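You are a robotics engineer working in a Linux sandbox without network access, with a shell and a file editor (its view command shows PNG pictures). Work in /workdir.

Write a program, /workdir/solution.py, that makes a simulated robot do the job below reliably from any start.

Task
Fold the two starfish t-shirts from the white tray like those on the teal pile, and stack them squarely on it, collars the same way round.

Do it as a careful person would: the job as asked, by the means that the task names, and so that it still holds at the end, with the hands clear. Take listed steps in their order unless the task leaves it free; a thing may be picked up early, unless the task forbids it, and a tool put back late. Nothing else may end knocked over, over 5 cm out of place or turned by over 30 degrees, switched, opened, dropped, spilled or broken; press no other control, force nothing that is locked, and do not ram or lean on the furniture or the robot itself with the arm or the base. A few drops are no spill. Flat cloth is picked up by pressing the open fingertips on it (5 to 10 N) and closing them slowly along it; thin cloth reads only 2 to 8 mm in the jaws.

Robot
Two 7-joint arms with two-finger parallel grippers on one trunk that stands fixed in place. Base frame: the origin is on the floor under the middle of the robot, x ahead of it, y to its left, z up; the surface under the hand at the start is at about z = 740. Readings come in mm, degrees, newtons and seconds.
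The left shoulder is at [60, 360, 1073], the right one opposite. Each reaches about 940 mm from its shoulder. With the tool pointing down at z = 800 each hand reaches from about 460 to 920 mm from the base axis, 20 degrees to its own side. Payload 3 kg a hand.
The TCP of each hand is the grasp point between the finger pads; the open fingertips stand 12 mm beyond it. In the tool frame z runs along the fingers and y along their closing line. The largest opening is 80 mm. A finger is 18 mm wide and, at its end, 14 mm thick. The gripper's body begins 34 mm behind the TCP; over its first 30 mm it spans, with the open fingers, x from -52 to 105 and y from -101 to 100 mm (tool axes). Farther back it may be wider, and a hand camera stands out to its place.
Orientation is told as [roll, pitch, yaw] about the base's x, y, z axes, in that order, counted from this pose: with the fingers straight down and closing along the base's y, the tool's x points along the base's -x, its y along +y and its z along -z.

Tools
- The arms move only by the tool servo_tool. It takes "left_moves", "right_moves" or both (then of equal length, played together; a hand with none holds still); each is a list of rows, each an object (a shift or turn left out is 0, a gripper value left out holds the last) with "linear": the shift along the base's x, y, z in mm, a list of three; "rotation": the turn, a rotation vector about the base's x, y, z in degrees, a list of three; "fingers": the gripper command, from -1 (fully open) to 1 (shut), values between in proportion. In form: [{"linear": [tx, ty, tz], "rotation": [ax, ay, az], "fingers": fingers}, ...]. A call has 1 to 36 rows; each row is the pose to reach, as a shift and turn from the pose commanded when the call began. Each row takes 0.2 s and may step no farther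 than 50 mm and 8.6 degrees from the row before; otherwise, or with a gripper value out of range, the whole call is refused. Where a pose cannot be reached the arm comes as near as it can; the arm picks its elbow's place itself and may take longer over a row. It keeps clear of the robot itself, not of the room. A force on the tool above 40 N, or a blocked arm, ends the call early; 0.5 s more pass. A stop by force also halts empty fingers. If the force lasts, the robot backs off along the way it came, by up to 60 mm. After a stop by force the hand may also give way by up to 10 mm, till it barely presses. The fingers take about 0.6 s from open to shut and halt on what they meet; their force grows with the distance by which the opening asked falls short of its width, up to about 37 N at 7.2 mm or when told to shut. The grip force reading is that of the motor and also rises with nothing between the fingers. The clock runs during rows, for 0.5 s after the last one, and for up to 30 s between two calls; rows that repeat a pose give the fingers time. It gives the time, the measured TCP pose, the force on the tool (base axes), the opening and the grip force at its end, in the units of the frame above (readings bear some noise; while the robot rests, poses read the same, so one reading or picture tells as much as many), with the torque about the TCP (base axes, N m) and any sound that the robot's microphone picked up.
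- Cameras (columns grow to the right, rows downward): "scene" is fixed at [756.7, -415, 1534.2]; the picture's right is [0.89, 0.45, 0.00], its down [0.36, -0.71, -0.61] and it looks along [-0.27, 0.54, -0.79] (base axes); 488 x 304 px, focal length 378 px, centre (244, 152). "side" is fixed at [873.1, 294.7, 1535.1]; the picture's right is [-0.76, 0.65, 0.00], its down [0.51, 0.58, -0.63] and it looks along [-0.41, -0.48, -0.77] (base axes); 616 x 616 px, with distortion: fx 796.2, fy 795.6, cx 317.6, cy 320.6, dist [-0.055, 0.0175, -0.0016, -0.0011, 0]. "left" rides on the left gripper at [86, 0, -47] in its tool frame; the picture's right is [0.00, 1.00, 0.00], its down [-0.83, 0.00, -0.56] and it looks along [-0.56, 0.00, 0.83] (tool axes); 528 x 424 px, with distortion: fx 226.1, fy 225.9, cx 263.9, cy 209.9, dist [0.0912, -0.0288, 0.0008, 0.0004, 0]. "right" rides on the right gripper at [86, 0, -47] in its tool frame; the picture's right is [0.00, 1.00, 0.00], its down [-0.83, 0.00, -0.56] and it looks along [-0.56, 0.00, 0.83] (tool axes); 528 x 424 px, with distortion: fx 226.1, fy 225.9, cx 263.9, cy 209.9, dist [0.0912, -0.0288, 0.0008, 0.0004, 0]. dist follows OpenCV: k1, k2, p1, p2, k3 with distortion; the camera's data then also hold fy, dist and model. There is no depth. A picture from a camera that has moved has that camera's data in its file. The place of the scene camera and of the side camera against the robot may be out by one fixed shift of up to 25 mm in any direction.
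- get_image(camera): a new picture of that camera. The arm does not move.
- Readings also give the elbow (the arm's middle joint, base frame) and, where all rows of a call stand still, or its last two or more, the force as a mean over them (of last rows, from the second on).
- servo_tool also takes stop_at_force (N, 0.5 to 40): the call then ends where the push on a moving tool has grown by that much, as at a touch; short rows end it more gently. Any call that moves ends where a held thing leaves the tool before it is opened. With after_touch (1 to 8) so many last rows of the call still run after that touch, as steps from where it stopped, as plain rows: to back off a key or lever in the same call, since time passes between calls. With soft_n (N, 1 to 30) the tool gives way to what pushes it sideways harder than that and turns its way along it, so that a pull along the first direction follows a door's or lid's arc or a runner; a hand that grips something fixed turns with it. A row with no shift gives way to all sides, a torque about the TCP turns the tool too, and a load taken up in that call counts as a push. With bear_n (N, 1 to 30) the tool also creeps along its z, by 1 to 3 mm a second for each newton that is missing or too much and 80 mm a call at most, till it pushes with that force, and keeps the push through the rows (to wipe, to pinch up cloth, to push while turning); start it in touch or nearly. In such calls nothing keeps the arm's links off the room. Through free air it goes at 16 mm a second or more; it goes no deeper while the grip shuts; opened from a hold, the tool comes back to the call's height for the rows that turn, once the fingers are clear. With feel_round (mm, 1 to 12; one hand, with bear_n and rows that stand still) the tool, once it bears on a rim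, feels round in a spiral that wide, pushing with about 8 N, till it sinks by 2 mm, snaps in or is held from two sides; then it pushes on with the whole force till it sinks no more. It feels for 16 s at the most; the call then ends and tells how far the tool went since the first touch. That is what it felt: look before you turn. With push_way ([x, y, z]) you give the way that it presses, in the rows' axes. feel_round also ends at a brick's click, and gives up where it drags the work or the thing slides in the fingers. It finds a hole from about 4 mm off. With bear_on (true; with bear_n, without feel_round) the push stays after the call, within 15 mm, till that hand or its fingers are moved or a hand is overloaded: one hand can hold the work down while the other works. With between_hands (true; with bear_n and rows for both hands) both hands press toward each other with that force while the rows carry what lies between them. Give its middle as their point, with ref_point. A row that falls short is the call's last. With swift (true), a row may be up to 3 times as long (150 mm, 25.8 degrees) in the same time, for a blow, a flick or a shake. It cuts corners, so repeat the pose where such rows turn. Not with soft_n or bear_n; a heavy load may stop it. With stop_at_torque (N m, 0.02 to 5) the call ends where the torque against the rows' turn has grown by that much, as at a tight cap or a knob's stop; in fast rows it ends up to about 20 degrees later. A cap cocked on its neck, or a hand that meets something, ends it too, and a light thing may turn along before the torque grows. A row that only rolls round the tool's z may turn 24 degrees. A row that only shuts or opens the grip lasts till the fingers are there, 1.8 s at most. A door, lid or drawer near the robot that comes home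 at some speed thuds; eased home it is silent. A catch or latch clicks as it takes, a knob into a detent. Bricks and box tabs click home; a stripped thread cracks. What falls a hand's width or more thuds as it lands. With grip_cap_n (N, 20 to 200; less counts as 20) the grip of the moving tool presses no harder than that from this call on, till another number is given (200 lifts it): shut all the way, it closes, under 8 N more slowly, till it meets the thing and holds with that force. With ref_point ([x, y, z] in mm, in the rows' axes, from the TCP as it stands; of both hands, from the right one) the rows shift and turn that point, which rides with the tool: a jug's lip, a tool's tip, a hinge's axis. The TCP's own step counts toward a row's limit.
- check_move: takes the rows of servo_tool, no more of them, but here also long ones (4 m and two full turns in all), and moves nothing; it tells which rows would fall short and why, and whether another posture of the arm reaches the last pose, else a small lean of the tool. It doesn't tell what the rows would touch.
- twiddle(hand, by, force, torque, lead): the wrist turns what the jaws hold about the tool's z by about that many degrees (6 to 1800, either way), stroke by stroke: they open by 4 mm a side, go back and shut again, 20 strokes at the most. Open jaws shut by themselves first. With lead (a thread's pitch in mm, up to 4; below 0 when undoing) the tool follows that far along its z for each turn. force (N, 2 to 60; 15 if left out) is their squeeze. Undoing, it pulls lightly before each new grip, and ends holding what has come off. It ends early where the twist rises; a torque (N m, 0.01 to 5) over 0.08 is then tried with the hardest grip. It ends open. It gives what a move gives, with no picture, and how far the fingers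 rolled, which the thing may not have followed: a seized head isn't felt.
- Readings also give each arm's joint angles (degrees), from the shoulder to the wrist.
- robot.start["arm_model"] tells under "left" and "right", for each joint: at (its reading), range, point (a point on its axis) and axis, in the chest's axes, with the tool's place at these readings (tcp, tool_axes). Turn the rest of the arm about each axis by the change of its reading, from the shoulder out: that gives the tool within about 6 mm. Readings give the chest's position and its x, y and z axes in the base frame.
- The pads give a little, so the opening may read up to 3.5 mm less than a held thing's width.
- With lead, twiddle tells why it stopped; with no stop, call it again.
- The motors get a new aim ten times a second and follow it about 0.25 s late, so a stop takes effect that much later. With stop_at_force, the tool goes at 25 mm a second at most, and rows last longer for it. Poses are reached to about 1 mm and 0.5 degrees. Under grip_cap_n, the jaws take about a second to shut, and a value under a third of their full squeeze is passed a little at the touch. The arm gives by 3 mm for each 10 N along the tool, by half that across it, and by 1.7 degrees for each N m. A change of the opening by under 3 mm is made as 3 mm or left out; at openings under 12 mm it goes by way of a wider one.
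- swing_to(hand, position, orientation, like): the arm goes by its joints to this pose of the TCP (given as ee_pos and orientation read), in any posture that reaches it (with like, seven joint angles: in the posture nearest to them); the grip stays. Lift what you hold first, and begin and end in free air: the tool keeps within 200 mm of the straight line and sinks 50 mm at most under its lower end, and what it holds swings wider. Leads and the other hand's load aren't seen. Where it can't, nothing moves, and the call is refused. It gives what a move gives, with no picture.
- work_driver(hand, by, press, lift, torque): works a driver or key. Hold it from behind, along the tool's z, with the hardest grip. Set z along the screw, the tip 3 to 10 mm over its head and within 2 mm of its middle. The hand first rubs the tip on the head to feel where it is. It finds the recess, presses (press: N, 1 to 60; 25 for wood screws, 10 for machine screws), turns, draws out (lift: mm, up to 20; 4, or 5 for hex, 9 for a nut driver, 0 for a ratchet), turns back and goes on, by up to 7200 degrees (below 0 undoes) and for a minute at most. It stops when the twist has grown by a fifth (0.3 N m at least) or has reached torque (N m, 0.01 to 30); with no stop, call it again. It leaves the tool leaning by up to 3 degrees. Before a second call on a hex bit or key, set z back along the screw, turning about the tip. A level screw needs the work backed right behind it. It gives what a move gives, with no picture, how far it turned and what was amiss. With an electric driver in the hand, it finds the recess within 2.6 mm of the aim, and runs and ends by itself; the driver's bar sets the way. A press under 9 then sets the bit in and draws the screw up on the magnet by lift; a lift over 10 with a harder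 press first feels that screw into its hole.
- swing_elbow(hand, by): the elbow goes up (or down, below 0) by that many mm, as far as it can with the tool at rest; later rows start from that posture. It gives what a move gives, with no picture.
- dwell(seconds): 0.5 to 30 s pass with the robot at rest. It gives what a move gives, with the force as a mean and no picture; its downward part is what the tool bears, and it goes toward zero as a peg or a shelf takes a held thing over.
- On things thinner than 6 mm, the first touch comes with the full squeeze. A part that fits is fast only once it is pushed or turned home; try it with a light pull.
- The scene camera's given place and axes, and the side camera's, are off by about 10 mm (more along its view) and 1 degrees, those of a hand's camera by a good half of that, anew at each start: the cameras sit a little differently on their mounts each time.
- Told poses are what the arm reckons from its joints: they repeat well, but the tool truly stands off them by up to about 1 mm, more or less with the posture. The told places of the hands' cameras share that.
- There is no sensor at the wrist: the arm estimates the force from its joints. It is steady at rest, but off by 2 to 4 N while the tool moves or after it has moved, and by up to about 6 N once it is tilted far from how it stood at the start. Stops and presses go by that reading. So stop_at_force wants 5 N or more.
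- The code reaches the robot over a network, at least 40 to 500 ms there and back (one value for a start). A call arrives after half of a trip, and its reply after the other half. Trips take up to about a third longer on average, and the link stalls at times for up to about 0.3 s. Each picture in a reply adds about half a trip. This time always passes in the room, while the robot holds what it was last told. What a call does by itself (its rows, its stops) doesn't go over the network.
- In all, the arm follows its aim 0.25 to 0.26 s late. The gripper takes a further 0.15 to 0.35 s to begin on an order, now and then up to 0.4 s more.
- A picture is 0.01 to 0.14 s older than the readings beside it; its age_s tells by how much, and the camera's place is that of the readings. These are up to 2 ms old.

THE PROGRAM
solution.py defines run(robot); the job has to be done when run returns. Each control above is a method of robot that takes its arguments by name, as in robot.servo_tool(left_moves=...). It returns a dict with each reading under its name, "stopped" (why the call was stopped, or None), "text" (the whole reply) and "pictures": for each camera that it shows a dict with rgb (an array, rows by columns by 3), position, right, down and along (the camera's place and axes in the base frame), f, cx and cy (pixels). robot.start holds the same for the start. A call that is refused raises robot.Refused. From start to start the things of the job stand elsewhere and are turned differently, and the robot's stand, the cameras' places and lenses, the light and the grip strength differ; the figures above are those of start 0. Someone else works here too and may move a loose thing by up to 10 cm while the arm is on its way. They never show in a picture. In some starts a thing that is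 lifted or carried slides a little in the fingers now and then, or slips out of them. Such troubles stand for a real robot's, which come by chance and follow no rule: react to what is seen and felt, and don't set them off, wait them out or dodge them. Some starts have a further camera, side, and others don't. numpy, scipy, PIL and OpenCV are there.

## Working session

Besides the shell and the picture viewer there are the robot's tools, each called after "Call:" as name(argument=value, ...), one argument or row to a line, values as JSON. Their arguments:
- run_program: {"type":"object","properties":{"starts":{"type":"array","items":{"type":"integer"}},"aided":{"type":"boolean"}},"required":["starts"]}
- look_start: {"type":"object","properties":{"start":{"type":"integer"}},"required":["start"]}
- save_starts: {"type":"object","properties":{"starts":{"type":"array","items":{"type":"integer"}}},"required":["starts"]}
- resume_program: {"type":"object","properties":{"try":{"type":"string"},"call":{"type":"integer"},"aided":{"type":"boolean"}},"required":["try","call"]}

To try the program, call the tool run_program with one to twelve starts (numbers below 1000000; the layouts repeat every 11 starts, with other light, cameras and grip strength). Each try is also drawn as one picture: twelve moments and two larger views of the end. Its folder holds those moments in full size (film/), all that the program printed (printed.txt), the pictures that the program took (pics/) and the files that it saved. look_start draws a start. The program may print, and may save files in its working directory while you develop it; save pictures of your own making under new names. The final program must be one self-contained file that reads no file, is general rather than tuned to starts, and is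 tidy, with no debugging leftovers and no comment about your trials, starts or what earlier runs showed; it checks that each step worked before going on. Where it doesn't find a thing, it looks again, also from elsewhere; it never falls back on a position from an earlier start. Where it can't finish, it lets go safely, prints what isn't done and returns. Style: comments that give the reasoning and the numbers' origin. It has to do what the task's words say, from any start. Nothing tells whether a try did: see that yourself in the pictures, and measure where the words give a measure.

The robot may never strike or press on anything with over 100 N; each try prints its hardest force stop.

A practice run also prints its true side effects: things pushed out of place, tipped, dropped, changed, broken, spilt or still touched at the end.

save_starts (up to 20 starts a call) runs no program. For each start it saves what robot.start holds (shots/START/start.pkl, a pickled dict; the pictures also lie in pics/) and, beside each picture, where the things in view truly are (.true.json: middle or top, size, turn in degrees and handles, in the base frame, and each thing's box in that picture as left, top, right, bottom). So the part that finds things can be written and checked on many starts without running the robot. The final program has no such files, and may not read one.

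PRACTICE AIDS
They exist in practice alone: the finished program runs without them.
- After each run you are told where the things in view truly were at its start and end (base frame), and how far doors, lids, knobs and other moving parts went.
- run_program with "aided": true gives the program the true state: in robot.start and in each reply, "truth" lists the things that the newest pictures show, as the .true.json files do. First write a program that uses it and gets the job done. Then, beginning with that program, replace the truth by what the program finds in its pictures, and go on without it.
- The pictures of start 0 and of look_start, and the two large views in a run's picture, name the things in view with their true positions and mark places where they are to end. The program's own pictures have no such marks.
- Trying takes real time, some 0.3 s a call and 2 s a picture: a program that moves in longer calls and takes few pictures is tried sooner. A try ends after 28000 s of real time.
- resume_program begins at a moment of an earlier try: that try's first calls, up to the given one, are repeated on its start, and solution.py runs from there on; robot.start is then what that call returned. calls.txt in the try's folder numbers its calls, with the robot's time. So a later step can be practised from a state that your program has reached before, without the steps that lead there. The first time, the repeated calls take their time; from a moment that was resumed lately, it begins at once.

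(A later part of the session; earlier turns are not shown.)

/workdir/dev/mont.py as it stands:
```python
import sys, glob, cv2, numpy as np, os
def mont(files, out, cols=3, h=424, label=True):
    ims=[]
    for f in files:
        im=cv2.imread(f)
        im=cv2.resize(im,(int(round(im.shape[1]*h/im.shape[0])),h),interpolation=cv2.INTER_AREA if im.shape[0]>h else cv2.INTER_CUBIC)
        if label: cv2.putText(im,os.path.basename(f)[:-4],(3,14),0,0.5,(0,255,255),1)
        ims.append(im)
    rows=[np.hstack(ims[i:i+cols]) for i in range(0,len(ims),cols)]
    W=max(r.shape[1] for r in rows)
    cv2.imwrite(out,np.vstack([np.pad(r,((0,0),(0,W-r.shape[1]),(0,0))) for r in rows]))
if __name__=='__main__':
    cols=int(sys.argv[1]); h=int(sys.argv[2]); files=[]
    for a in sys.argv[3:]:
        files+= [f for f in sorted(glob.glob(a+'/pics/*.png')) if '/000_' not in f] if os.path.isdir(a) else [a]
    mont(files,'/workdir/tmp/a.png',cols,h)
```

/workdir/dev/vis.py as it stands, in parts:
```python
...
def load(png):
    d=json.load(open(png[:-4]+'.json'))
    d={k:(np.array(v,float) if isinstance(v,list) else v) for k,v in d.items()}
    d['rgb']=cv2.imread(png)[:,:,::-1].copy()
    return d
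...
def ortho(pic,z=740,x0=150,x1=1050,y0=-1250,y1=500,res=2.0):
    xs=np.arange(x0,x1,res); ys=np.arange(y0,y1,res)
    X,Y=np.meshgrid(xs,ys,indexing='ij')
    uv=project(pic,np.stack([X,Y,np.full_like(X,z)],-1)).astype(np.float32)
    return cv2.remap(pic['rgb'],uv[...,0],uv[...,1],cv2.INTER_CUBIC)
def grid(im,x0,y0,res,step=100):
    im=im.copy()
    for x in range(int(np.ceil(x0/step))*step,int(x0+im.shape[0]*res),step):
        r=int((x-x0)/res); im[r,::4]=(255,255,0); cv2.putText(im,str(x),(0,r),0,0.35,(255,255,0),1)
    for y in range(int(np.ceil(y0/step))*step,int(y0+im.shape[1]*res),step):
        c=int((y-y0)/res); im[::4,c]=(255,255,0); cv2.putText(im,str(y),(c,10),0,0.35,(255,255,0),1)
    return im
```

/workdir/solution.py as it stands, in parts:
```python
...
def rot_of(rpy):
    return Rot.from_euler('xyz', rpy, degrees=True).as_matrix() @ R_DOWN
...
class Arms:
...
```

```bash
cd /workdir; grep -v "T orange" runs/006_start5/printed.txt | cut -c1-230 | head -64; echo ======; grep -v "   T " runs/006_start4/printed.txt | cut -c1-260 | sed -n 7,42p
```

```text
/workdir/runs/006_start5
edge 50.0 mode pos
tray       n=3 t=1.5 dt=1.5 real=2 | l [449.8, 199.5, 1099.9] err=1 F=[0.7, -0.7, -0.4] gap=80.0 | r [591.1, -201.0, 899.9] err=0 F=[-1.1, 1.6, -1.1] gap=40.0 
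tray       n=7 t=4.6 dt=3.1 real=21 | r [591.3, -200.8, 771.9] err=0 F=[-1.6, 1.9, 0.7] gap=2.9 
slide      n=22 t=9.7 dt=5.1 real=18 | r [706.2, -704.7, 772.5] err=1 F=[-1.0, 0.2, 0.8] gap=2.9 
off        n=6 t=12.2 dt=2.5 real=21 | r [706.1, -705.0, 903.4] err=1 F=[0.1, 1.7, 1.6] gap=39.8 
blue       n=6 t=14.2 dt=2.0 real=2 | r [765.8, -72.1, 929.9] err=1 F=[2.4, 0.7, 1.2] gap=49.9 
blue       n=8 t=21.7 dt=7.5 real=91 | r [764.2, -72.4, 811.9] err=1 F=[-1.4, 2.7, 1.8] gap=6.6 
   T blue t-shirt [779.0, -71.0, 768.0] [[827.0, -49.0, 742.0], [815.0, -109.0, 741.0], [794.0, -151.0, 741.0], [749.0, -42.0, 741.0]] [795.0, -129.0, 768.0] 0.2 831.0
lift       n=13 t=25.3 dt=3.6 real=44 | l [481.0, 259.2, 1049.4] err=1 F=[-1.3, -1.3, 0.2] gap=80.0 | r [480.5, -119.7, 1149.1] err=1 F=[-1.1, 2.4, 0.2] gap=6.5 
   T blue t-shirt [491.0, -118.0, 1054.0] [[536.0, -94.0, 939.0], [551.0, -142.0, 934.0], [494.0, -150.0, 999.0], [411.0, -105.0, 960.0]] [516.0, -156.0, 1059.0] 0.17 1164.0
lay        n=13 t=29.8 dt=4.5 real=50 | l [516.3, -120.1, 1092.6] err=2 F=[-1.5, -1.0, 0.0] gap=80.0 | r [480.3, -398.9, 851.1] err=2 F=[-0.4, 2.0, -0.4] gap=6.5 
   T blue t-shirt [484.0, -347.0, 778.0] [[511.0, -223.0, 751.0], [547.0, -246.0, 742.0], [494.0, -338.0, 741.0], [384.0, -264.0, 742.0]] [505.0, -418.0, 755.0] 0.25 865.0
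   T t-shirt tray [800.0, -609.0, 762.0] -180.0
tip [ 516.77777778 -231.44444444] grip [ 522.00509915 -248.66870383]
hover      n=4 t=33.1 dt=3.3 real=35 | l [521.0, -248.4, 840.2] err=1 F=[-0.6, 0.5, -1.4] gap=45.0 
down       n=4 t=34.6 dt=1.5 real=20 | l [523.9, -250.9, 759.5] err=9 F=[-0.7, 0.1, 12.3] gap=44.6 
close      n=8 t=42.8 dt=8.2 real=136 | l [524.1, -252.6, 760.0] err=2 F=[-2.0, -2.1, 10.9] gap=7.3 
let go     n=8 t=45.2 dt=2.4 real=38 | l [522.2, -249.3, 781.5] err=9 F=[0.0, 0.1, -1.4] gap=3.8 | r [480.1, -479.8, 1000.9] err=1 F=[-2.1, 1.0, -0.7] gap=60.2 
lift       n=13 t=49.3 dt=4.1 real=46 | l [479.9, -241.3, 1329.2] err=2 F=[0.4, 1.6, -0.2] gap=3.8 | r [480.2, -619.2, 1049.8] err=1 F=[-1.5, 1.8, -1.1] gap=80.0 
   T blue t-shirt [487.0, -247.0, 1116.0] [[566.0, -245.0, 1277.0], [509.0, -282.0, 1244.0], [483.0, -190.0, 980.0], [498.0, -160.0, 982.0]] [466.0, -289.0, 959.0] 0.13 1332.0
   T t-shirt tray [800.0, -609.0, 762.0] -180.0
lay        n=13 t=53.7 dt=4.4 real=24 | l [480.0, 40.6, 1030.0] err=1 F=[0.4, -0.1, -0.7] gap=3.8 | r [515.1, -240.9, 1092.1] err=2 F=[-1.3, 1.4, 3.4] gap=80.0 
   T blue t-shirt [480.0, -24.0, 835.0] [[553.0, 85.0, 971.0], [519.0, 1.0, 935.0], [476.0, -27.0, 741.0], [474.0, 11.0, 741.0]] [427.0, -156.0, 747.0] 0.24 1034.0
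tip [ 466.52631579 -167.47368421] grip [ 467.0471379  -149.48122067]
hover      n=4 t=56.3 dt=2.6 real=16 | r [467.0, -148.0, 840.8] err=2 F=[0.2, 2.2, 0.0] gap=45.0 
down       n=4 t=57.8 dt=1.5 real=14 | r [468.1, -148.7, 754.7] err=4 F=[-3.1, 0.7, 10.7] gap=44.9 
close      n=8 t=65.5 dt=7.7 real=70 | r [468.6, -147.8, 755.1] err=1 F=[-3.2, 3.1, 10.5] gap=8.6 
up         n=12 t=68.7 dt=3.2 real=44 | l [599.3, 7.1, 1150.8] err=3 F=[-1.2, -6.3, -1.1] gap=4.1 | r [598.1, -370.0, 1145.9] err=5 F=[-1.3, 8.6, -1.1] gap=3.1 
   T blue t-shirt [605.0, -186.0, 1076.0] [[616.0, 21.0, 1063.0], [666.0, -11.0, 1059.0], [630.0, -294.0, 977.0], [554.0, -245.0, 938.0]] [588.0, -374.0, 1137.0] 0.25 1155.0
   T blue t-shirt [607.0, -186.0, 1076.0] [[616.0, 21.0, 1063.0], [665.0, -10.0, 1060.0], [639.0, -293.0, 979.0], [570.0, -247.0, 935.0]] [588.0, -374.0, 1137.0] 0.25 1155.0
stretch    n=15 t=70.7 dt=2.0 real=15 | l [599.6, 11.4, 1151.5] err=139 F=[-1.2, -8.8, 0.5] gap=4.0 | r [598.7, -373.5, 1147.0] err=137 F=[-0.9, 11.2, 1.6] gap=3.2 stopped in row 2 (right hand): the force on the tool changed by as
     >> ["stopped in row 2 (right hand): the force on the tool changed by as much as was asked; the commanded pose now lies on the row's line, as far along as the tool got"]
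   T blue t-shirt [604.0, -186.0, 1077.0] [[603.0, 23.0, 1060.0], [653.0, -10.0, 1057.0], [639.0, -293.0, 980.0], [561.0, -244.0, 940.0]] [587.0, -375.0, 1137.0] 0.25 1156.0
   T blue t-shirt [604.0, -186.0, 1077.0] [[604.0, 23.0, 1060.0], [652.0, -10.0, 1057.0], [638.0, -293.0, 980.0], [560.0, -245.0, 940.0]] [587.0, -375.0, 1137.0] 0.25 1156.0
span 384.9
lay        n=21 t=76.2 dt=5.5 real=55 | l [680.1, 4.6, 774.9] err=0 F=[-3.4, -2.8, -0.9] gap=3.8 | r [680.5, -366.0, 774.4] err=2 F=[-0.1, 7.1, 1.4] gap=3.0 
let go     n=7 t=79.4 dt=3.2 real=29 | l [680.5, 7.4, 873.2] err=3 F=[0.1, 0.8, -1.8] gap=39.8 | r [679.7, -367.2, 873.6] err=2 F=[-1.3, 1.2, -0.4] gap=40.0 
look       n=4 t=82.0 dt=2.6 real=3 | l [450.2, 250.4, 1100.5] err=1 F=[-0.4, 0.5, -0.5] gap=79.9 | r [582.1, -179.8, 1184.0] err=0 F=[-0.6, 1.9, 2.3] gap=80.0 
   T blue t-shirt [631.0, -202.0, 748.0] [[623.0, 6.0, 747.0], [628.0, -27.0, 741.0], [554.0, -309.0, 741.0], [466.0, -250.0, 749.0]] [659.0, -382.0, 750.0] 0.52 770.0
hover      n=6 t=84.3 dt=2.3 real=2 | l [471.2, -106.9, 911.9] err=157 F=[-0.8, -0.2, 0.7] gap=44.9 | r [565.9, -277.2, 897.3] err=61 F=[-0.1, 1.8, 1.1] gap=45.0 
     >> ['left hand out of reach, approached as far as the arm can: row 5 (row 5: the arm would meet the other arm; short by 63.0 mm and 8.0 degrees)']
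down       n=7 t=87.2 dt=2.9 real=3 | l [471.8, -112.4, 906.3] err=205 F=[-0.5, 0.1, -0.2] gap=44.9 | r [565.5, -280.9, 871.3] err=121 F=[-1.7, 2.7, -1.0] gap=45.0 
     >> ['left hand out of reach, approached as far as the arm can: row 1 (row 1: the arm would meet the other arm; short by 33.0 mm and 3.0 degrees)']
close      n=8 t=89.8 dt=2.6 real=2 | l [471.9, -112.3, 906.3] err=0 F=[-0.5, 0.1, -0.2] gap=0.0 | r [565.4, -281.2, 870.8] err=1 F=[-1.4, 2.2, -1.3] gap=0.0 
up         n=9 t=93.1 dt=3.3 real=3 | l [599.0, -11.7, 1200.3] err=2 F=[-2.1, 1.5, -0.2] gap=0.0 | r [599.8, -349.9, 1200.1] err=0 F=[-0.7, 2.8, 0.7] gap=0.0 
stretch    n=17 t=101.1 dt=8.0 real=7 | l [601.2, 150.9, 1200.0] err=2 F=[-0.8, -1.5, 0.7] gap=0.0 | r [599.9, -510.0, 1199.9] err=0 F=[-1.0, 4.3, -0.6] gap=0.0 
   T blue t-shirt [631.0, -202.0, 748.0] [[623.0, 6.0, 747.0], [628.0, -27.0, 741.0], [554.0, -309.0, 741.0], [466.0, -250.0, 749.0]] [659.0, -382.0, 750.0] 0.52 770.0
   T blue t-shirt [631.0, -202.0, 748.0] [[623.0, 6.0, 747.0], [628.0, -27.0, 741.0], [554.0, -309.0, 741.0], [466.0, -250.0, 749.0]] [659.0, -382.0, 750.0] 0.52 770.0
span 660.9
lay        n=22 t=107.7 dt=6.6 real=12 | l [700.4, 141.5, 770.9] err=1 F=[-1.2, -0.7, -2.6] gap=0.0 | r [699.7, -503.8, 769.6] err=1 F=[-2.0, 1.5, -0.6] gap=0.0 
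let go     n=7 t=111.2 dt=3.5 real=14 | l [699.9, 141.8, 869.3] err=2 F=[-1.8, 0.1, -1.6] gap=40.0 | r [700.0, -502.3, 869.2] err=2 F=[-1.0, 3.1, 0.7] gap=40.0 
look       n=5 t=113.8 dt=2.6 real=2 | l [450.4, 249.2, 1100.0] err=1 F=[1.0, 0.7, 0.3] gap=80.0 | r [583.1, -181.3, 1184.3] err=2 F=[-1.2, 1.2, 1.0] gap=80.0 
   T blue t-shirt [631.0, -202.0, 748.0] [[623.0, 6.0, 747.0], [628.0, -27.0, 741.0], [554.0, -309.0, 741.0], [466.0, -250.0, 749.0]] [659.0, -382.0, 750.0] 0.52 770.0
======
blue       n=7 t=16.0 dt=2.4 real=2 | r [775.6, 49.4, 930.7] err=1 F=[-1.7, 0.2, 1.3] gap=49.8 
blue       n=8 t=19.8 dt=3.8 real=43 | r [776.2, 48.7, 811.6] err=1 F=[-0.1, -1.1, 0.3] gap=5.6 
lift       n=14 t=24.6 dt=4.8 real=69 | l [480.1, 341.5, 1050.0] err=2 F=[-0.4, -0.6, -0.1] gap=79.9 | r [480.2, -40.3, 1150.0] err=0 F=[0.1, -0.8, 0.1] gap=5.3 
lay        n=13 t=29.2 dt=4.6 real=59 | l [515.1, -40.2, 1092.5] err=1 F=[0.6, -0.8, -1.8] gap=79.9 | r [480.5, -318.2, 850.7] err=2 F=[0.7, -1.1, 0.1] gap=5.3 
tip [ 495.71428571 -155.23809524] grip [ 498.6863789  -172.99102914]
hover      n=4 t=32.0 dt=2.8 real=29 | l [506.9, -130.9, 928.7] err=99 F=[0.2, 0.8, -2.0] gap=44.9 stopped in row 4 (left hand): the force on the tool passed its limit at 61 N (the readings are from after the stop); the commanded pose is now the measured one
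     >> ['stops so far: 1, the hardest at 61 N', 'stopped in row 4 (left hand): the force on the tool passed its limit at 61 N (the readings are from after the stop); the commanded pose is now the measured one']
down       n=4 t=33.1 dt=1.1 real=15 | l [507.1, -135.8, 915.8] err=158 F=[0.3, 0.2, -2.6] gap=44.9 stopped in row 2 (right hand): the force on the tool passed its limit at 40 N (the readings are from after the stop); the commanded pose is now the measured one
     >> ['stops so far: 2, the hardest at 61 N', 'stopped in row 2 (right hand): the force on the tool passed its limit at 40 N (the readings are from after the stop); the commanded pose is now the measured one']
close      n=11 t=36.5 dt=3.4 real=46 | l [508.0, -136.0, 910.6] err=5 F=[0.3, 2.4, 6.9] gap=0.0 
     >> ['stops so far: 2, the hardest at 61 N']
let go     n=8 t=39.7 dt=3.2 real=26 | l [507.0, -137.4, 936.7] err=4 F=[0.3, 0.1, -1.9] gap=0.0 | r [473.9, -411.9, 988.7] err=3 F=[-1.1, -1.4, -0.4] gap=60.4 
     >> ['stops so far: 2, the hardest at 61 N']
lift       n=14 t=43.3 dt=3.6 real=4 | l [479.4, -159.5, 1329.8] err=1 F=[0.5, -0.1, -0.3] gap=0.0 | r [479.9, -540.0, 1050.2] err=0 F=[0.3, -0.5, -1.0] gap=79.9 
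     >> ['stops so far: 2, the hardest at 61 N']
lay        n=13 t=48.0 dt=4.7 real=4 | l [481.0, 118.0, 1029.4] err=2 F=[0.1, 0.3, -0.9] gap=0.0 | r [515.7, -160.8, 1091.4] err=2 F=[-0.5, -0.9, 0.3] gap=79.9 
     >> ['stops so far: 2, the hardest at 61 N']
tip [ 465.61403509 -398.73684211] grip [ 465.0132516  -380.74687103]
hover      n=4 t=50.9 dt=2.9 real=3 | r [464.9, -377.4, 839.8] err=3 F=[1.5, -0.7, 0.6] gap=44.9 
     >> ['stops so far: 2, the hardest at 61 N']
down       n=2 t=52.2 dt=1.3 real=12 | r [465.2, -380.1, 764.1] err=2 F=[0.4, -2.6, 5.3] gap=44.9 
     >> ['stops so far: 2, the hardest at 61 N']
close      n=11 t=60.6 dt=8.4 real=143 | r [466.0, -380.3, 762.6] err=2 F=[1.1, 1.0, 7.2] gap=8.2 
     >> ['stops so far: 2, the hardest at 61 N']
up         n=11 t=64.3 dt=3.7 real=33 | l [600.1, 91.3, 1149.3] err=1 F=[0.8, -0.7, -1.6] gap=0.0 | r [599.1, -291.8, 1147.1] err=4 F=[-0.4, -1.0, -0.4] gap=7.3 
     >> ['stops so far: 2, the hardest at 61 N']
stretch    n=14 t=71.8 dt=7.5 real=73 | l [599.9, 230.2, 1150.6] err=1 F=[-0.7, -1.7, -1.5] gap=0.0 | r [599.7, -430.1, 1149.8] err=0 F=[-0.2, -1.9, -2.8] gap=7.3 
     >> ['stops so far: 2, the hardest at 61 N']
span 660.3
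lay        n=21 t=77.8 dt=6.0 real=76 | l [678.6, 221.3, 775.3] err=2 F=[-1.3, -1.1, -0.8] gap=0.0 | r [679.5, -422.4, 776.8] err=2 F=[-0.5, -1.7, 2.0] gap=7.3 
     >> ['stops so far: 2, the hardest at 61 N']
let go     n=7 t=81.1 dt=3.3 real=49 | l [679.7, 222.3, 874.5] err=2 F=[1.6, -0.9, -0.8] gap=39.9 | r [679.5, -422.0, 875.0] err=2 F=[0.7, -0.9, -0.2] gap=40.3 
     >> ['stops so far: 2, the hardest at 61 N']
look       n=5 t=83.7 dt=2.6 real=2 | l [451.5, 249.3, 1099.8] err=2 F=[0.1, 0.0, -0.7] gap=79.9 | r [583.1, -100.6, 1183.8] err=1 F=[-2.4, -0.4, -1.1] gap=79.9 
     >> ['stops so far: 2, the hardest at 61 N']
hover      n=7 t=86.9 dt=3.2 real=4 | l [492.2, -252.8, 884.7] err=113 F=[-1.1, -0.3, -0.6] gap=44.9 | r [601.4, -367.5, 889.4] err=65 F=[1.6, -2.0, -2.4] gap=44.9 
```

```bash
cd /workdir; python3 dev/mont.py 4 380 runs/006_start5
```

```text
(no output)
```

View /workdir/tmp/a.png

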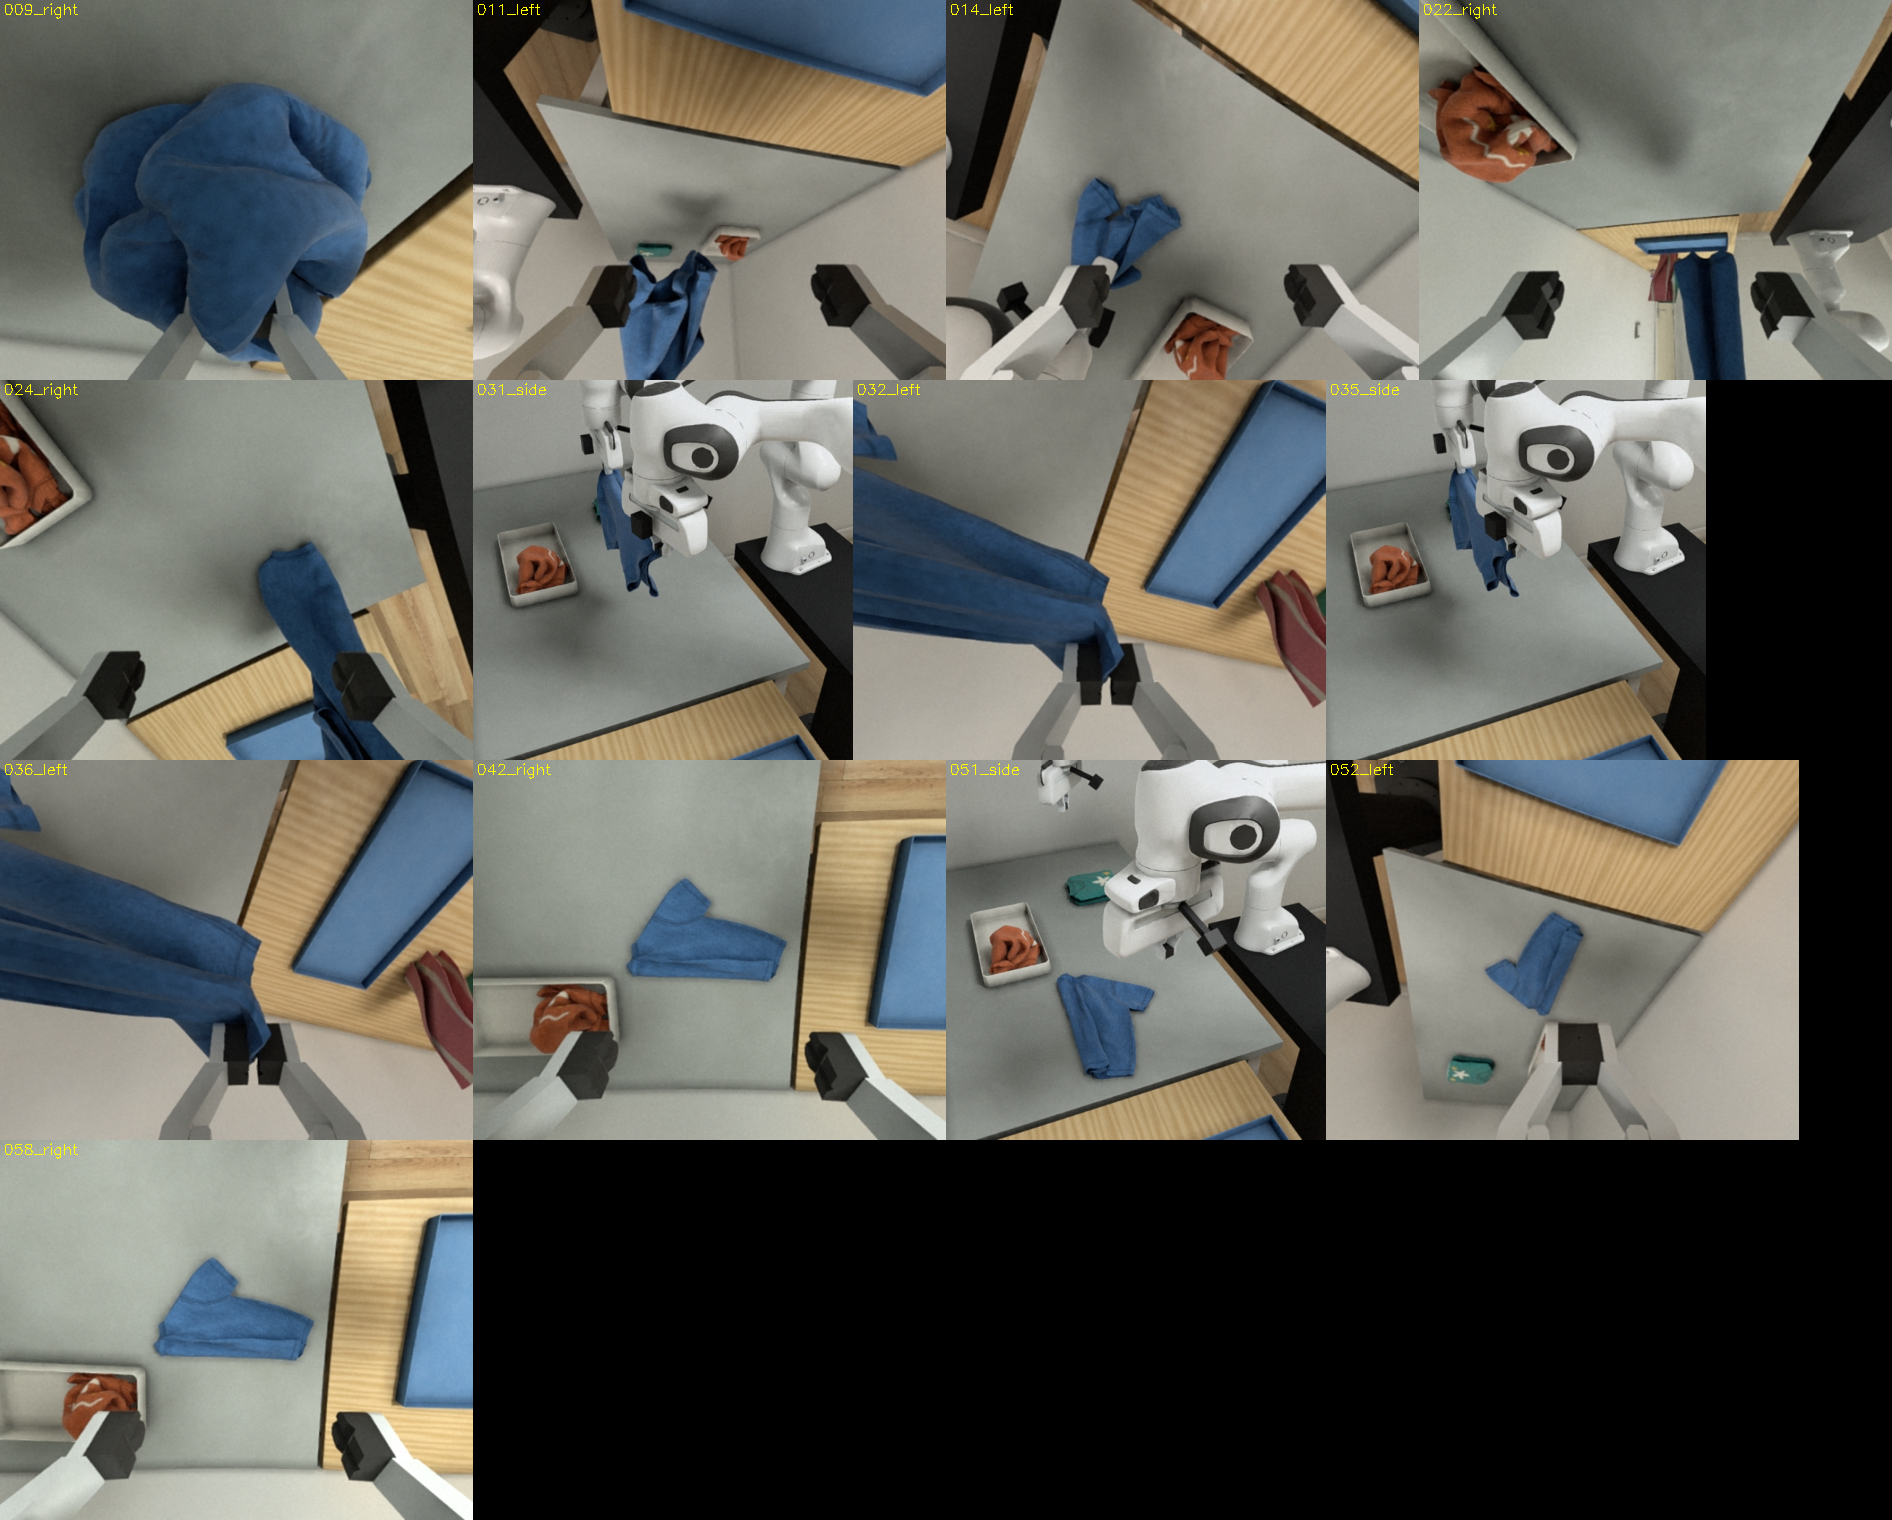

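```bash
cd /workdir/dev; python3 -c "
from vis import *
import glob
outs=[]
for s in (5,0):
    fs=[f for f in sorted(glob.glob(f'../runs/006_start{s}/pics/*right.png'))]
    a=ortho(load(fs[-2]),z=746,x0=380,x1=760,y0=-450,y1=70,res=0.6)
    a=np.clip(a*1.5,0,255).astype(np.uint8)
    outs.append(grid(a,380,-450,0.6,50))
b=ortho(load('../runs/003_start0/pics/006_right.png'),z=778,x0=330,x1=630,y0=-1140,y1=-620,res=0.6)
c=ortho(load('../runs/003_start0/pics/008_right.png'),z=778,x0=330,x1=630,y0=-1140,y1=-620,res=0.6)
cv2.imwrite('../tmp/a.png',np.vstack([np.hstack(outs),np.hstack([grid(np.clip(i*1.5,0,255).astype(np.uint8),330,-1140,.6,50) for i in (b,c)])])[:,:,::-1])
"; cd ..; for s in 0 1 2 9; do echo == $s; grep -E "^(down|close|let go|tip|span|blue)|>>" runs/006_start$s/printed.txt | cut -c1-200 | head -22; done
```

```text
== 0
blue       n=6 t=13.2 dt=2.1 real=2 | r [789.5, -98.4, 930.7] err=3 F=[-0.9, 1.1, -0.5] gap=49.8 
blue       n=8 t=20.8 dt=7.6 real=76 | r [790.6, -103.3, 811.8] err=2 F=[-1.1, 0.1, -0.1] gap=4.0 
tip [ 519.21212121 -219.21212121] grip [ 523.22330873 -236.75949636]
down       n=2 t=32.3 dt=1.2 real=13 | l [523.6, -237.2, 763.7] err=2 F=[1.1, -0.7, 2.7] gap=44.9 
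close      n=11 t=37.0 dt=4.7 real=73 | l [522.8, -238.2, 761.0] err=3 F=[0.4, -2.1, 7.2] gap=4.3 
let go     n=8 t=39.4 dt=2.4 real=40 | l [523.3, -237.1, 787.5] err=4 F=[0.9, -0.2, 1.3] gap=4.3 | r [481.0, -480.2, 1000.5] err=1 F=[-0.2, 2.5, -0.7] gap=60.4 
tip [ 469.5 -154.6] grip [ 467.18849475 -136.74903522]
down       n=2 t=49.9 dt=1.1 real=8 | r [467.5, -136.4, 762.0] err=0 F=[-0.9, 1.2, -0.3] gap=44.9 
close      n=11 t=54.4 dt=4.5 real=41 | r [469.2, -135.9, 755.2] err=7 F=[-1.0, 0.5, 6.7] gap=2.6 
     >> ["stopped in row 2 (right hand): the force on the tool changed by as much as was asked; the commanded pose now lies on the row's line, as far along as the tool got"]
span 385.5
let go     n=7 t=68.6 dt=3.1 real=36 | l [681.2, 8.0, 874.1] err=3 F=[1.7, -0.8, 0.5] gap=40.3 | r [680.3, -366.9, 873.6] err=2 F=[0.0, 1.6, 0.0] gap=39.6 
     >> ['left hand out of reach, approached as far as the arm can: row 4 (row 4: the arm would meet the other arm; short by 20.0 mm and 3.0 degrees)']
down       n=4 t=77.4 dt=4.3 real=4 | l [484.0, -97.1, 900.4] err=176 F=[0.6, -1.0, 0.6] gap=44.9 | r [582.5, -258.6, 870.9] err=110 F=[0.4, 0.8, -0.6] gap=44.6 
     >> ['left hand out of reach, approached as far as the arm can: row 1 (row 1: the arm would meet the other arm; short by 43.0 mm and 5.0 degrees)']
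close      n=11 t=80.6 dt=3.2 real=4 | l [483.6, -97.3, 881.8] err=19 F=[-0.3, -0.8, 0.0] gap=0.0 | r [581.3, -258.6, 851.3] err=20 F=[0.1, 0.7, -0.2] gap=0.0 
span 660.1
let go     n=7 t=100.5 dt=2.8 real=12 | l [700.8, 141.3, 869.4] err=1 F=[-2.1, -0.9, -0.3] gap=39.9 | r [699.9, -503.2, 869.3] err=1 F=[0.2, -0.2, 0.0] gap=39.9 
== 1
blue       n=6 t=12.8 dt=2.1 real=2 | r [793.9, -130.8, 930.6] err=1 F=[0.4, -1.9, -1.2] gap=49.8 
blue       n=8 t=17.7 dt=4.9 real=62 | r [793.9, -133.2, 812.2] err=1 F=[0.3, -0.9, -1.4] gap=4.8 
tip [ 531.41935484 -265.87096774] grip [ 532.71444556 -283.82431673]
down       n=4 t=29.0 dt=1.4 real=16 | l [534.6, -286.0, 757.0] err=7 F=[-3.6, 0.6, 9.2] gap=45.0 
close      n=8 t=32.2 dt=3.2 real=42 | l [534.9, -287.1, 760.2] err=3 F=[-0.1, -1.2, 3.1] gap=3.6 stopped in row 5 (left hand): the held thing left the tool; the commanded pose is now the measured one
     >> ['stopped in row 5 (left hand): the held thing left the tool; the commanded pose is now the measured one']
let go     n=8 t=34.4 dt=2.2 real=34 | l [534.8, -286.8, 787.9] err=2 F=[-1.3, -0.2, -0.4] gap=7.5 | r [479.3, -530.0, 999.8] err=1 F=[1.1, -1.6, -0.9] gap=60.0 
tip [ 448.  -522.5] grip [ 451.39569947 -504.82320094]
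down       n=4 t=45.1 dt=1.3 real=15 | r [452.7, -504.7, 760.2] err=9 F=[-5.9, 1.4, 21.4] gap=45.0 
close      n=8 t=53.3 dt=8.2 real=114 | r [454.5, -503.9, 760.3] err=2 F=[0.7, 3.1, 22.8] gap=7.8 
span 660.1
let go     n=7 t=75.0 dt=6.8 real=72 | l [680.3, 92.3, 875.1] err=0 F=[-1.9, -1.0, 0.6] gap=40.5 | r [679.5, -552.3, 875.1] err=1 F=[0.4, -1.0, -1.3] gap=40.5 
     >> ['left hand out of reach, approached as far as the arm can: row 8 (row 8: joint 5 at its end (1 is at the shoulder); short by 57.0 mm and 11.0 degrees)']
down       n=5 t=81.3 dt=0.9 real=1 | l [522.6, -433.4, 859.4] err=122 F=[-0.4, -1.8, 6.7] gap=45.0 | r [553.7, -588.9, 814.6] err=64 F=[1.5, -0.7, -1.0] gap=45.0 
     >> ['left hand out of reach, approached as far as the arm can: row 1 (row 1: joint 5 at its end (1 is at the shoulder); short by 37.0 mm and 4.0 degrees)']
close      n=8 t=83.8 dt=2.5 real=2 | l [522.9, -433.2, 860.0] err=1 F=[-1.4, -3.4, 5.1] gap=0.0 | r [552.7, -589.0, 814.9] err=1 F=[0.2, -0.4, -1.4] gap=0.0 
     >> ['left hand out of reach, approached as far as the arm can: row 5 (row 5: joint 5, 7 at its end (1 is at the shoulder); short by 37.0 mm and 8.0 degrees)']
     >> ['left hand out of reach, approached as far as the arm can: row 2 (row 2: joint 5, 7 at its end (1 is at the shoulder); short by 11.0 mm and 1.0 degrees)']
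     >> ['left hand out of reach, approached as far as the arm can: row 3 (row 3: joint 5, 7 at its end (1 is at the shoulder); short by 12.0 mm and 1.0 degrees)']
span 179.50000000000006
     >> ['left hand out of reach, approached as far as the arm can: row 1 (row 1: joint 5, 7 at its end (1 is at the shoulder); short by 23.0 mm and 6.0 degrees)']
let go     n=7 t=91.8 dt=2.4 real=2 | l [523.6, -373.1, 1097.2] err=1 F=[-0.3, -1.9, 6.1] gap=39.9 | r [540.4, -535.3, 1100.7] err=0 F=[0.6, -0.9, -0.9] gap=39.9 
== 2
blue       n=6 t=16.3 dt=2.1 real=2 | r [811.9, -183.7, 929.9] err=0 F=[-1.6, 1.9, -0.8] gap=50.0 
blue       n=8 t=20.3 dt=4.0 real=46 | r [812.1, -184.4, 811.9] err=0 F=[0.1, 2.1, 0.0] gap=5.4 
     >> ['left hand out of reach, approached as far as the arm can: row 13 (row 13: the arm is stretched; short by 22.0 mm and 2.0 degrees)']
tip [ 519.18518519 -327.03703704] grip [ 518.82949234 -345.03352232]
     >> ['left hand out of reach, approached as far as the arm can: row 3 (row 3: the arm would meet the other arm; short by 72.0 mm and 17.0 degrees)']
down       n=5 t=34.0 dt=1.2 real=15 | l [515.8, -272.8, 962.2] err=213 F=[1.4, -0.3, -0.7] gap=44.9 
     >> ['left hand out of reach, approached as far as the arm can: row 1 (row 1: the arm would meet the other arm; short by 40.0 mm and 7.0 degrees)']
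close      n=11 t=35.8 dt=1.8 real=25 | l [516.3, -272.5, 960.7] err=2 F=[1.0, 0.4, -1.2] gap=44.9 
     >> ["left hand out of reach, approached as far as the arm can: row 1 (row 1: the arm would meet the robot's body; short by 0.0 mm and 0.0 degrees)"]
let go     n=8 t=38.3 dt=2.5 real=22 | l [516.0, -272.9, 990.5] err=1 F=[0.7, -1.1, -1.4] gap=44.9 | r [479.2, -580.2, 1000.1] err=1 F=[0.2, 1.4, -0.7] gap=60.5 
tip [ 491.91111111 -571.06666667] grip [ 490.39310498 -553.1307904 ]
down       n=2 t=51.0 dt=1.2 real=13 | r [491.1, -552.9, 764.7] err=3 F=[-0.6, 0.9, 3.7] gap=44.9 
close      n=11 t=59.3 dt=8.3 real=128 | r [492.2, -552.9, 763.3] err=2 F=[-0.3, 1.7, 6.2] gap=6.8 
span 660.3000000000001
let go     n=7 t=79.5 dt=2.6 real=42 | l [679.4, 41.8, 874.2] err=1 F=[0.7, -0.4, -1.8] gap=40.1 | r [679.8, -601.5, 874.0] err=1 F=[-0.1, 0.7, -2.0] gap=39.4 
     >> ['left hand out of reach, approached as far as the arm can: row 8 (row 8: the arm is stretched; short by 97.0 mm and 11.0 degrees)']
down       n=6 t=87.2 dt=1.1 real=2 | l [559.5, -403.1, 897.0] err=231 F=[1.4, -0.7, -1.6] gap=44.9 | r [489.2, -588.9, 859.3] err=103 F=[-0.9, 1.5, 1.0] gap=44.5 
     >> ['left hand out of reach, approached as far as the arm can: row 1 (row 1: the arm is stretched; short by 38.0 mm and 4.0 degrees)']
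close      n=11 t=88.3 dt=1.1 real=1 | l [559.6, -403.0, 896.9] err=0 F=[1.1, -0.7, -1.7] gap=44.9 | r [489.1, -588.9, 857.2] err=2 F=[-1.2, 0.7, 1.1] gap=44.5 
     >> ['left hand out of reach, approached as far as the arm can: row 1 (row 1: the arm is stretched; short by 0.0 mm and 0.0 degrees)']
span 662.2
let go     n=7 t=109.7 dt=2.7 real=26 | l [700.0, 43.3, 870.0] err=1 F=[0.8, -0.5, -2.1] gap=40.1 | r [699.8, -602.6, 869.9] err=1 F=[0.5, 1.7, -1.4] gap=38.8 
== 9
blue       n=7 t=16.3 dt=2.6 real=3 | r [770.0, 52.6, 930.5] err=1 F=[-0.2, 0.5, 0.8] gap=49.8 
blue       n=8 t=21.3 dt=5.0 real=55 | r [771.2, 53.6, 812.5] err=1 F=[-1.4, 0.3, 1.3] gap=5.9 
tip [ 500.42857143 -153.85714286] grip [ 499.6049522  -171.83828997]
     >> ['stops so far: 1, the hardest at 40 N', 'stopped in row 3 (left hand): the force on the tool passed its limit at 40 N (the readings are from after the stop) (hand on the other arm); the comma
down       n=6 t=35.7 dt=1.3 real=21 | l [507.8, -127.9, 928.0] err=183 F=[-0.6, 0.6, 0.1] gap=44.9 stopped in row 2 (right hand): the force on the tool passed its limit at 40 N (the readings are from
     >> ['stops so far: 2, the hardest at 40 N', 'stopped in row 2 (right hand): the force on the tool passed its limit at 40 N (the readings are from after the stop) (hand on the other arm); the comm
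close      n=8 t=39.5 dt=3.8 real=77 | l [507.9, -127.9, 927.7] err=0 F=[-1.2, 0.9, -0.4] gap=0.0 
     >> ['stops so far: 2, the hardest at 40 N']
let go     n=8 t=42.2 dt=2.7 real=34 | l [507.6, -127.9, 957.9] err=0 F=[0.2, 0.4, 1.3] gap=0.0 | r [479.4, -401.8, 996.2] err=1 F=[0.8, 0.1, 0.2] gap=60.1 
     >> ['stops so far: 2, the hardest at 40 N']
     >> ['stops so far: 2, the hardest at 40 N']
     >> ['stops so far: 2, the hardest at 40 N']
tip [ 477.1147541  -400.62295082] grip [ 477.41512635 -382.6254572 ]
     >> ['stops so far: 2, the hardest at 40 N']
down       n=4 t=55.7 dt=1.9 real=16 | r [479.3, -383.2, 760.0] err=9 F=[-2.4, -0.1, 24.6] gap=44.9 
     >> ['stops so far: 2, the hardest at 40 N']
close      n=8 t=63.6 dt=7.9 real=112 | r [481.0, -380.8, 760.3] err=3 F=[0.3, 6.7, 24.3] gap=8.6 
     >> ['stops so far: 2, the hardest at 40 N']
     >> ['stops so far: 2, the hardest at 40 N']
     >> ['stops so far: 2, the hardest at 40 N']
span 659.6
     >> ['stops so far: 2, the hardest at 40 N']
```

View /workdir/tmp/a.png

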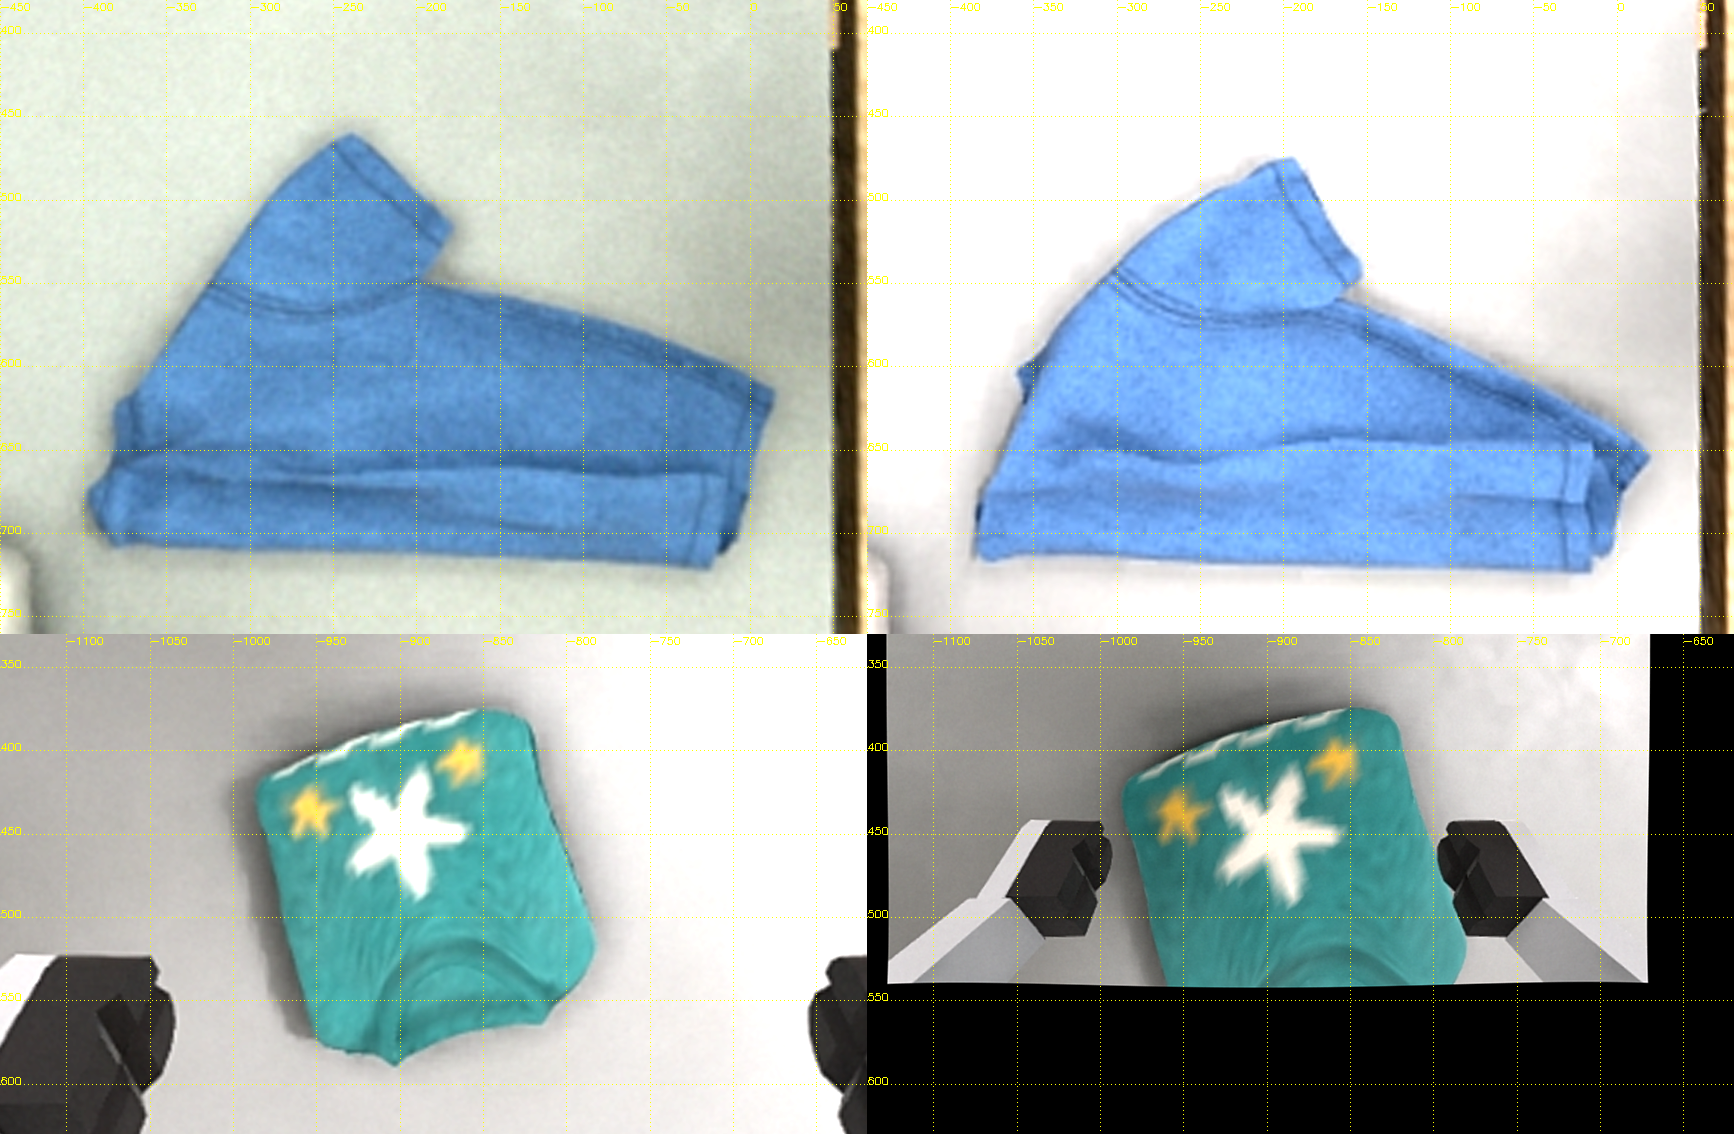

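```bash
cd /workdir; sed -n 28,36p runs/006_start5/calls.txt; cat > dev/exp2.py <<'EOF'
def near_yaw(h, p, yaw):
    az = heading(np.asarray(p)[:2] - SHOULDER[h][:2]) + (-45 if h == 'left' else 45)
    return az + wrap(yaw - az)

def pinch(A, goals, gap=30, rise=10, **kw):
    """goals: {hand: (xy, yaw)}"""
    A.play([{h: dict(p=at(g[0], 860), yaw=g[1], gap=gap) for h, g in goals.items()},
            {h: dict(p=at(g[0], TABLE+TIP+rise), yaw=g[1]) for h, g in goals.items()}], tag='down')
    A.play([{'n': 3, **{h: {} for h in goals}}, {h: dict(gap=0) for h in goals}], bear_n=7, tag='close', **kw)

def pair_goals(P, Q):
    if P[1] < Q[1]: P, Q = Q, P
    a = heading(P - Q)
    return {'left': (P, a + 180 - 360*(a > 0)), 'right': (Q, a)}

def hang_lay(A, goals, cy, depth, sign, x_end, more=120):
    P, Q = goals['left'][0], goals['right'][0]
    half = np.linalg.norm(P - Q)/2
    z = TABLE + depth + 25
    x0 = x_end - sign*(depth - 20)
    def both(x, z): return {'left': dict(p=[x, cy+half, z], yaw=-90), 'right': dict(p=[x, cy-half, z], yaw=90)}
    A.play([{h: dict(p=A.p[h]+[0, 0, 120]) for h in HANDS}, both(x0, z)], tag='up')
    A.pic('left')
    h0 = half; half += more/2
    A.play([both(x0, z)], step=5, stop_at_force=5, tag='stretch')
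    A.pic('side')
    f = (A.last['right_wrist_force'][1] - A.last['left_wrist_force'][1])/2
    half = (A.p['left'][1] - A.p['right'][1])/2 - max(0, f - 1)/0.33/2
    print('span', 2*h0, '->', 2*half, 'f', f)
    A.play([both(x0 + sign*20, z-70), both(x0 + sign*0.45*depth, TABLE+0.4*depth), both(x_end - sign*60, 790), both(x_end, 765)], tag='lay')
    A.play([{'left': dict(gap=30), 'right': dict(gap=30)}, {h: dict(p=A.p[h]+[sign*10, 0, 100]) for h in HANDS}], tag='let go')

def look(A, c):
    A.play([{'left': dict(p=[450, 250, 1000], yaw=-45), 'right': dict(**look_pose('right', c, 520), gap=80)}], tag='look')
    return A.pic('right')

def run(robot):
    A = Arms(robot); edge = 50; cy = -170
    goals = pair_goals(np.array([622., 0]), np.array([492., -252]))
    print(goals)
    pinch(A, goals)
    hang_lay(A, goals, cy, 400, 1, 690)
    pic = look(A, [520, cy])
    t = A.truth['blue t-shirt']; C = np.array(t['own_corners'])[:, :2]; N = np.array(t['neck'][:2])
    P = cloth_points(pic, True, edge, np.array(t['centre'][:2]))
    u = unit(N - C[:2].mean(0)); v = np.array([-u[1], u[0]])
    G = []
    for s in (115, -115):
        m = np.abs((P - N) @ v - s) < 4
        G.append(N + s*v + u*(((P[m] - N) @ u).max() - 6))
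    # the near point goes to the left hand
    G.sort(key=lambda g: g[0])
    a = heading(G[0] - G[1])
    goals = {'left': (G[0], near_yaw('left', G[0], a + 180)), 'right': (G[1], near_yaw('right', G[1], a))}
    print(goals)
    for h in HANDS:
        print(robot.check_move(**{h+'_moves': [dict(linear=(at(goals[h][0], 760)-A.p[h]).tolist(), rotation=Rot.from_matrix(rot_of([0,0,goals[h][1]]) @ A.R[h].T).as_rotvec(degrees=True).tolist())]})['text'])
EOF
cat dev/lib1.py dev/exp2.py > solution.py; python3 -c "import solution"
```

```text
28 71.2 s get_image
29 76.2 s servo_tool
30 79.4 s servo_tool
31 82.0 s servo_tool
32 82.3 s get_image
33 84.3 s servo_tool
34 87.2 s servo_tool
35 89.8 s servo_tool
36 93.1 s servo_tool
```

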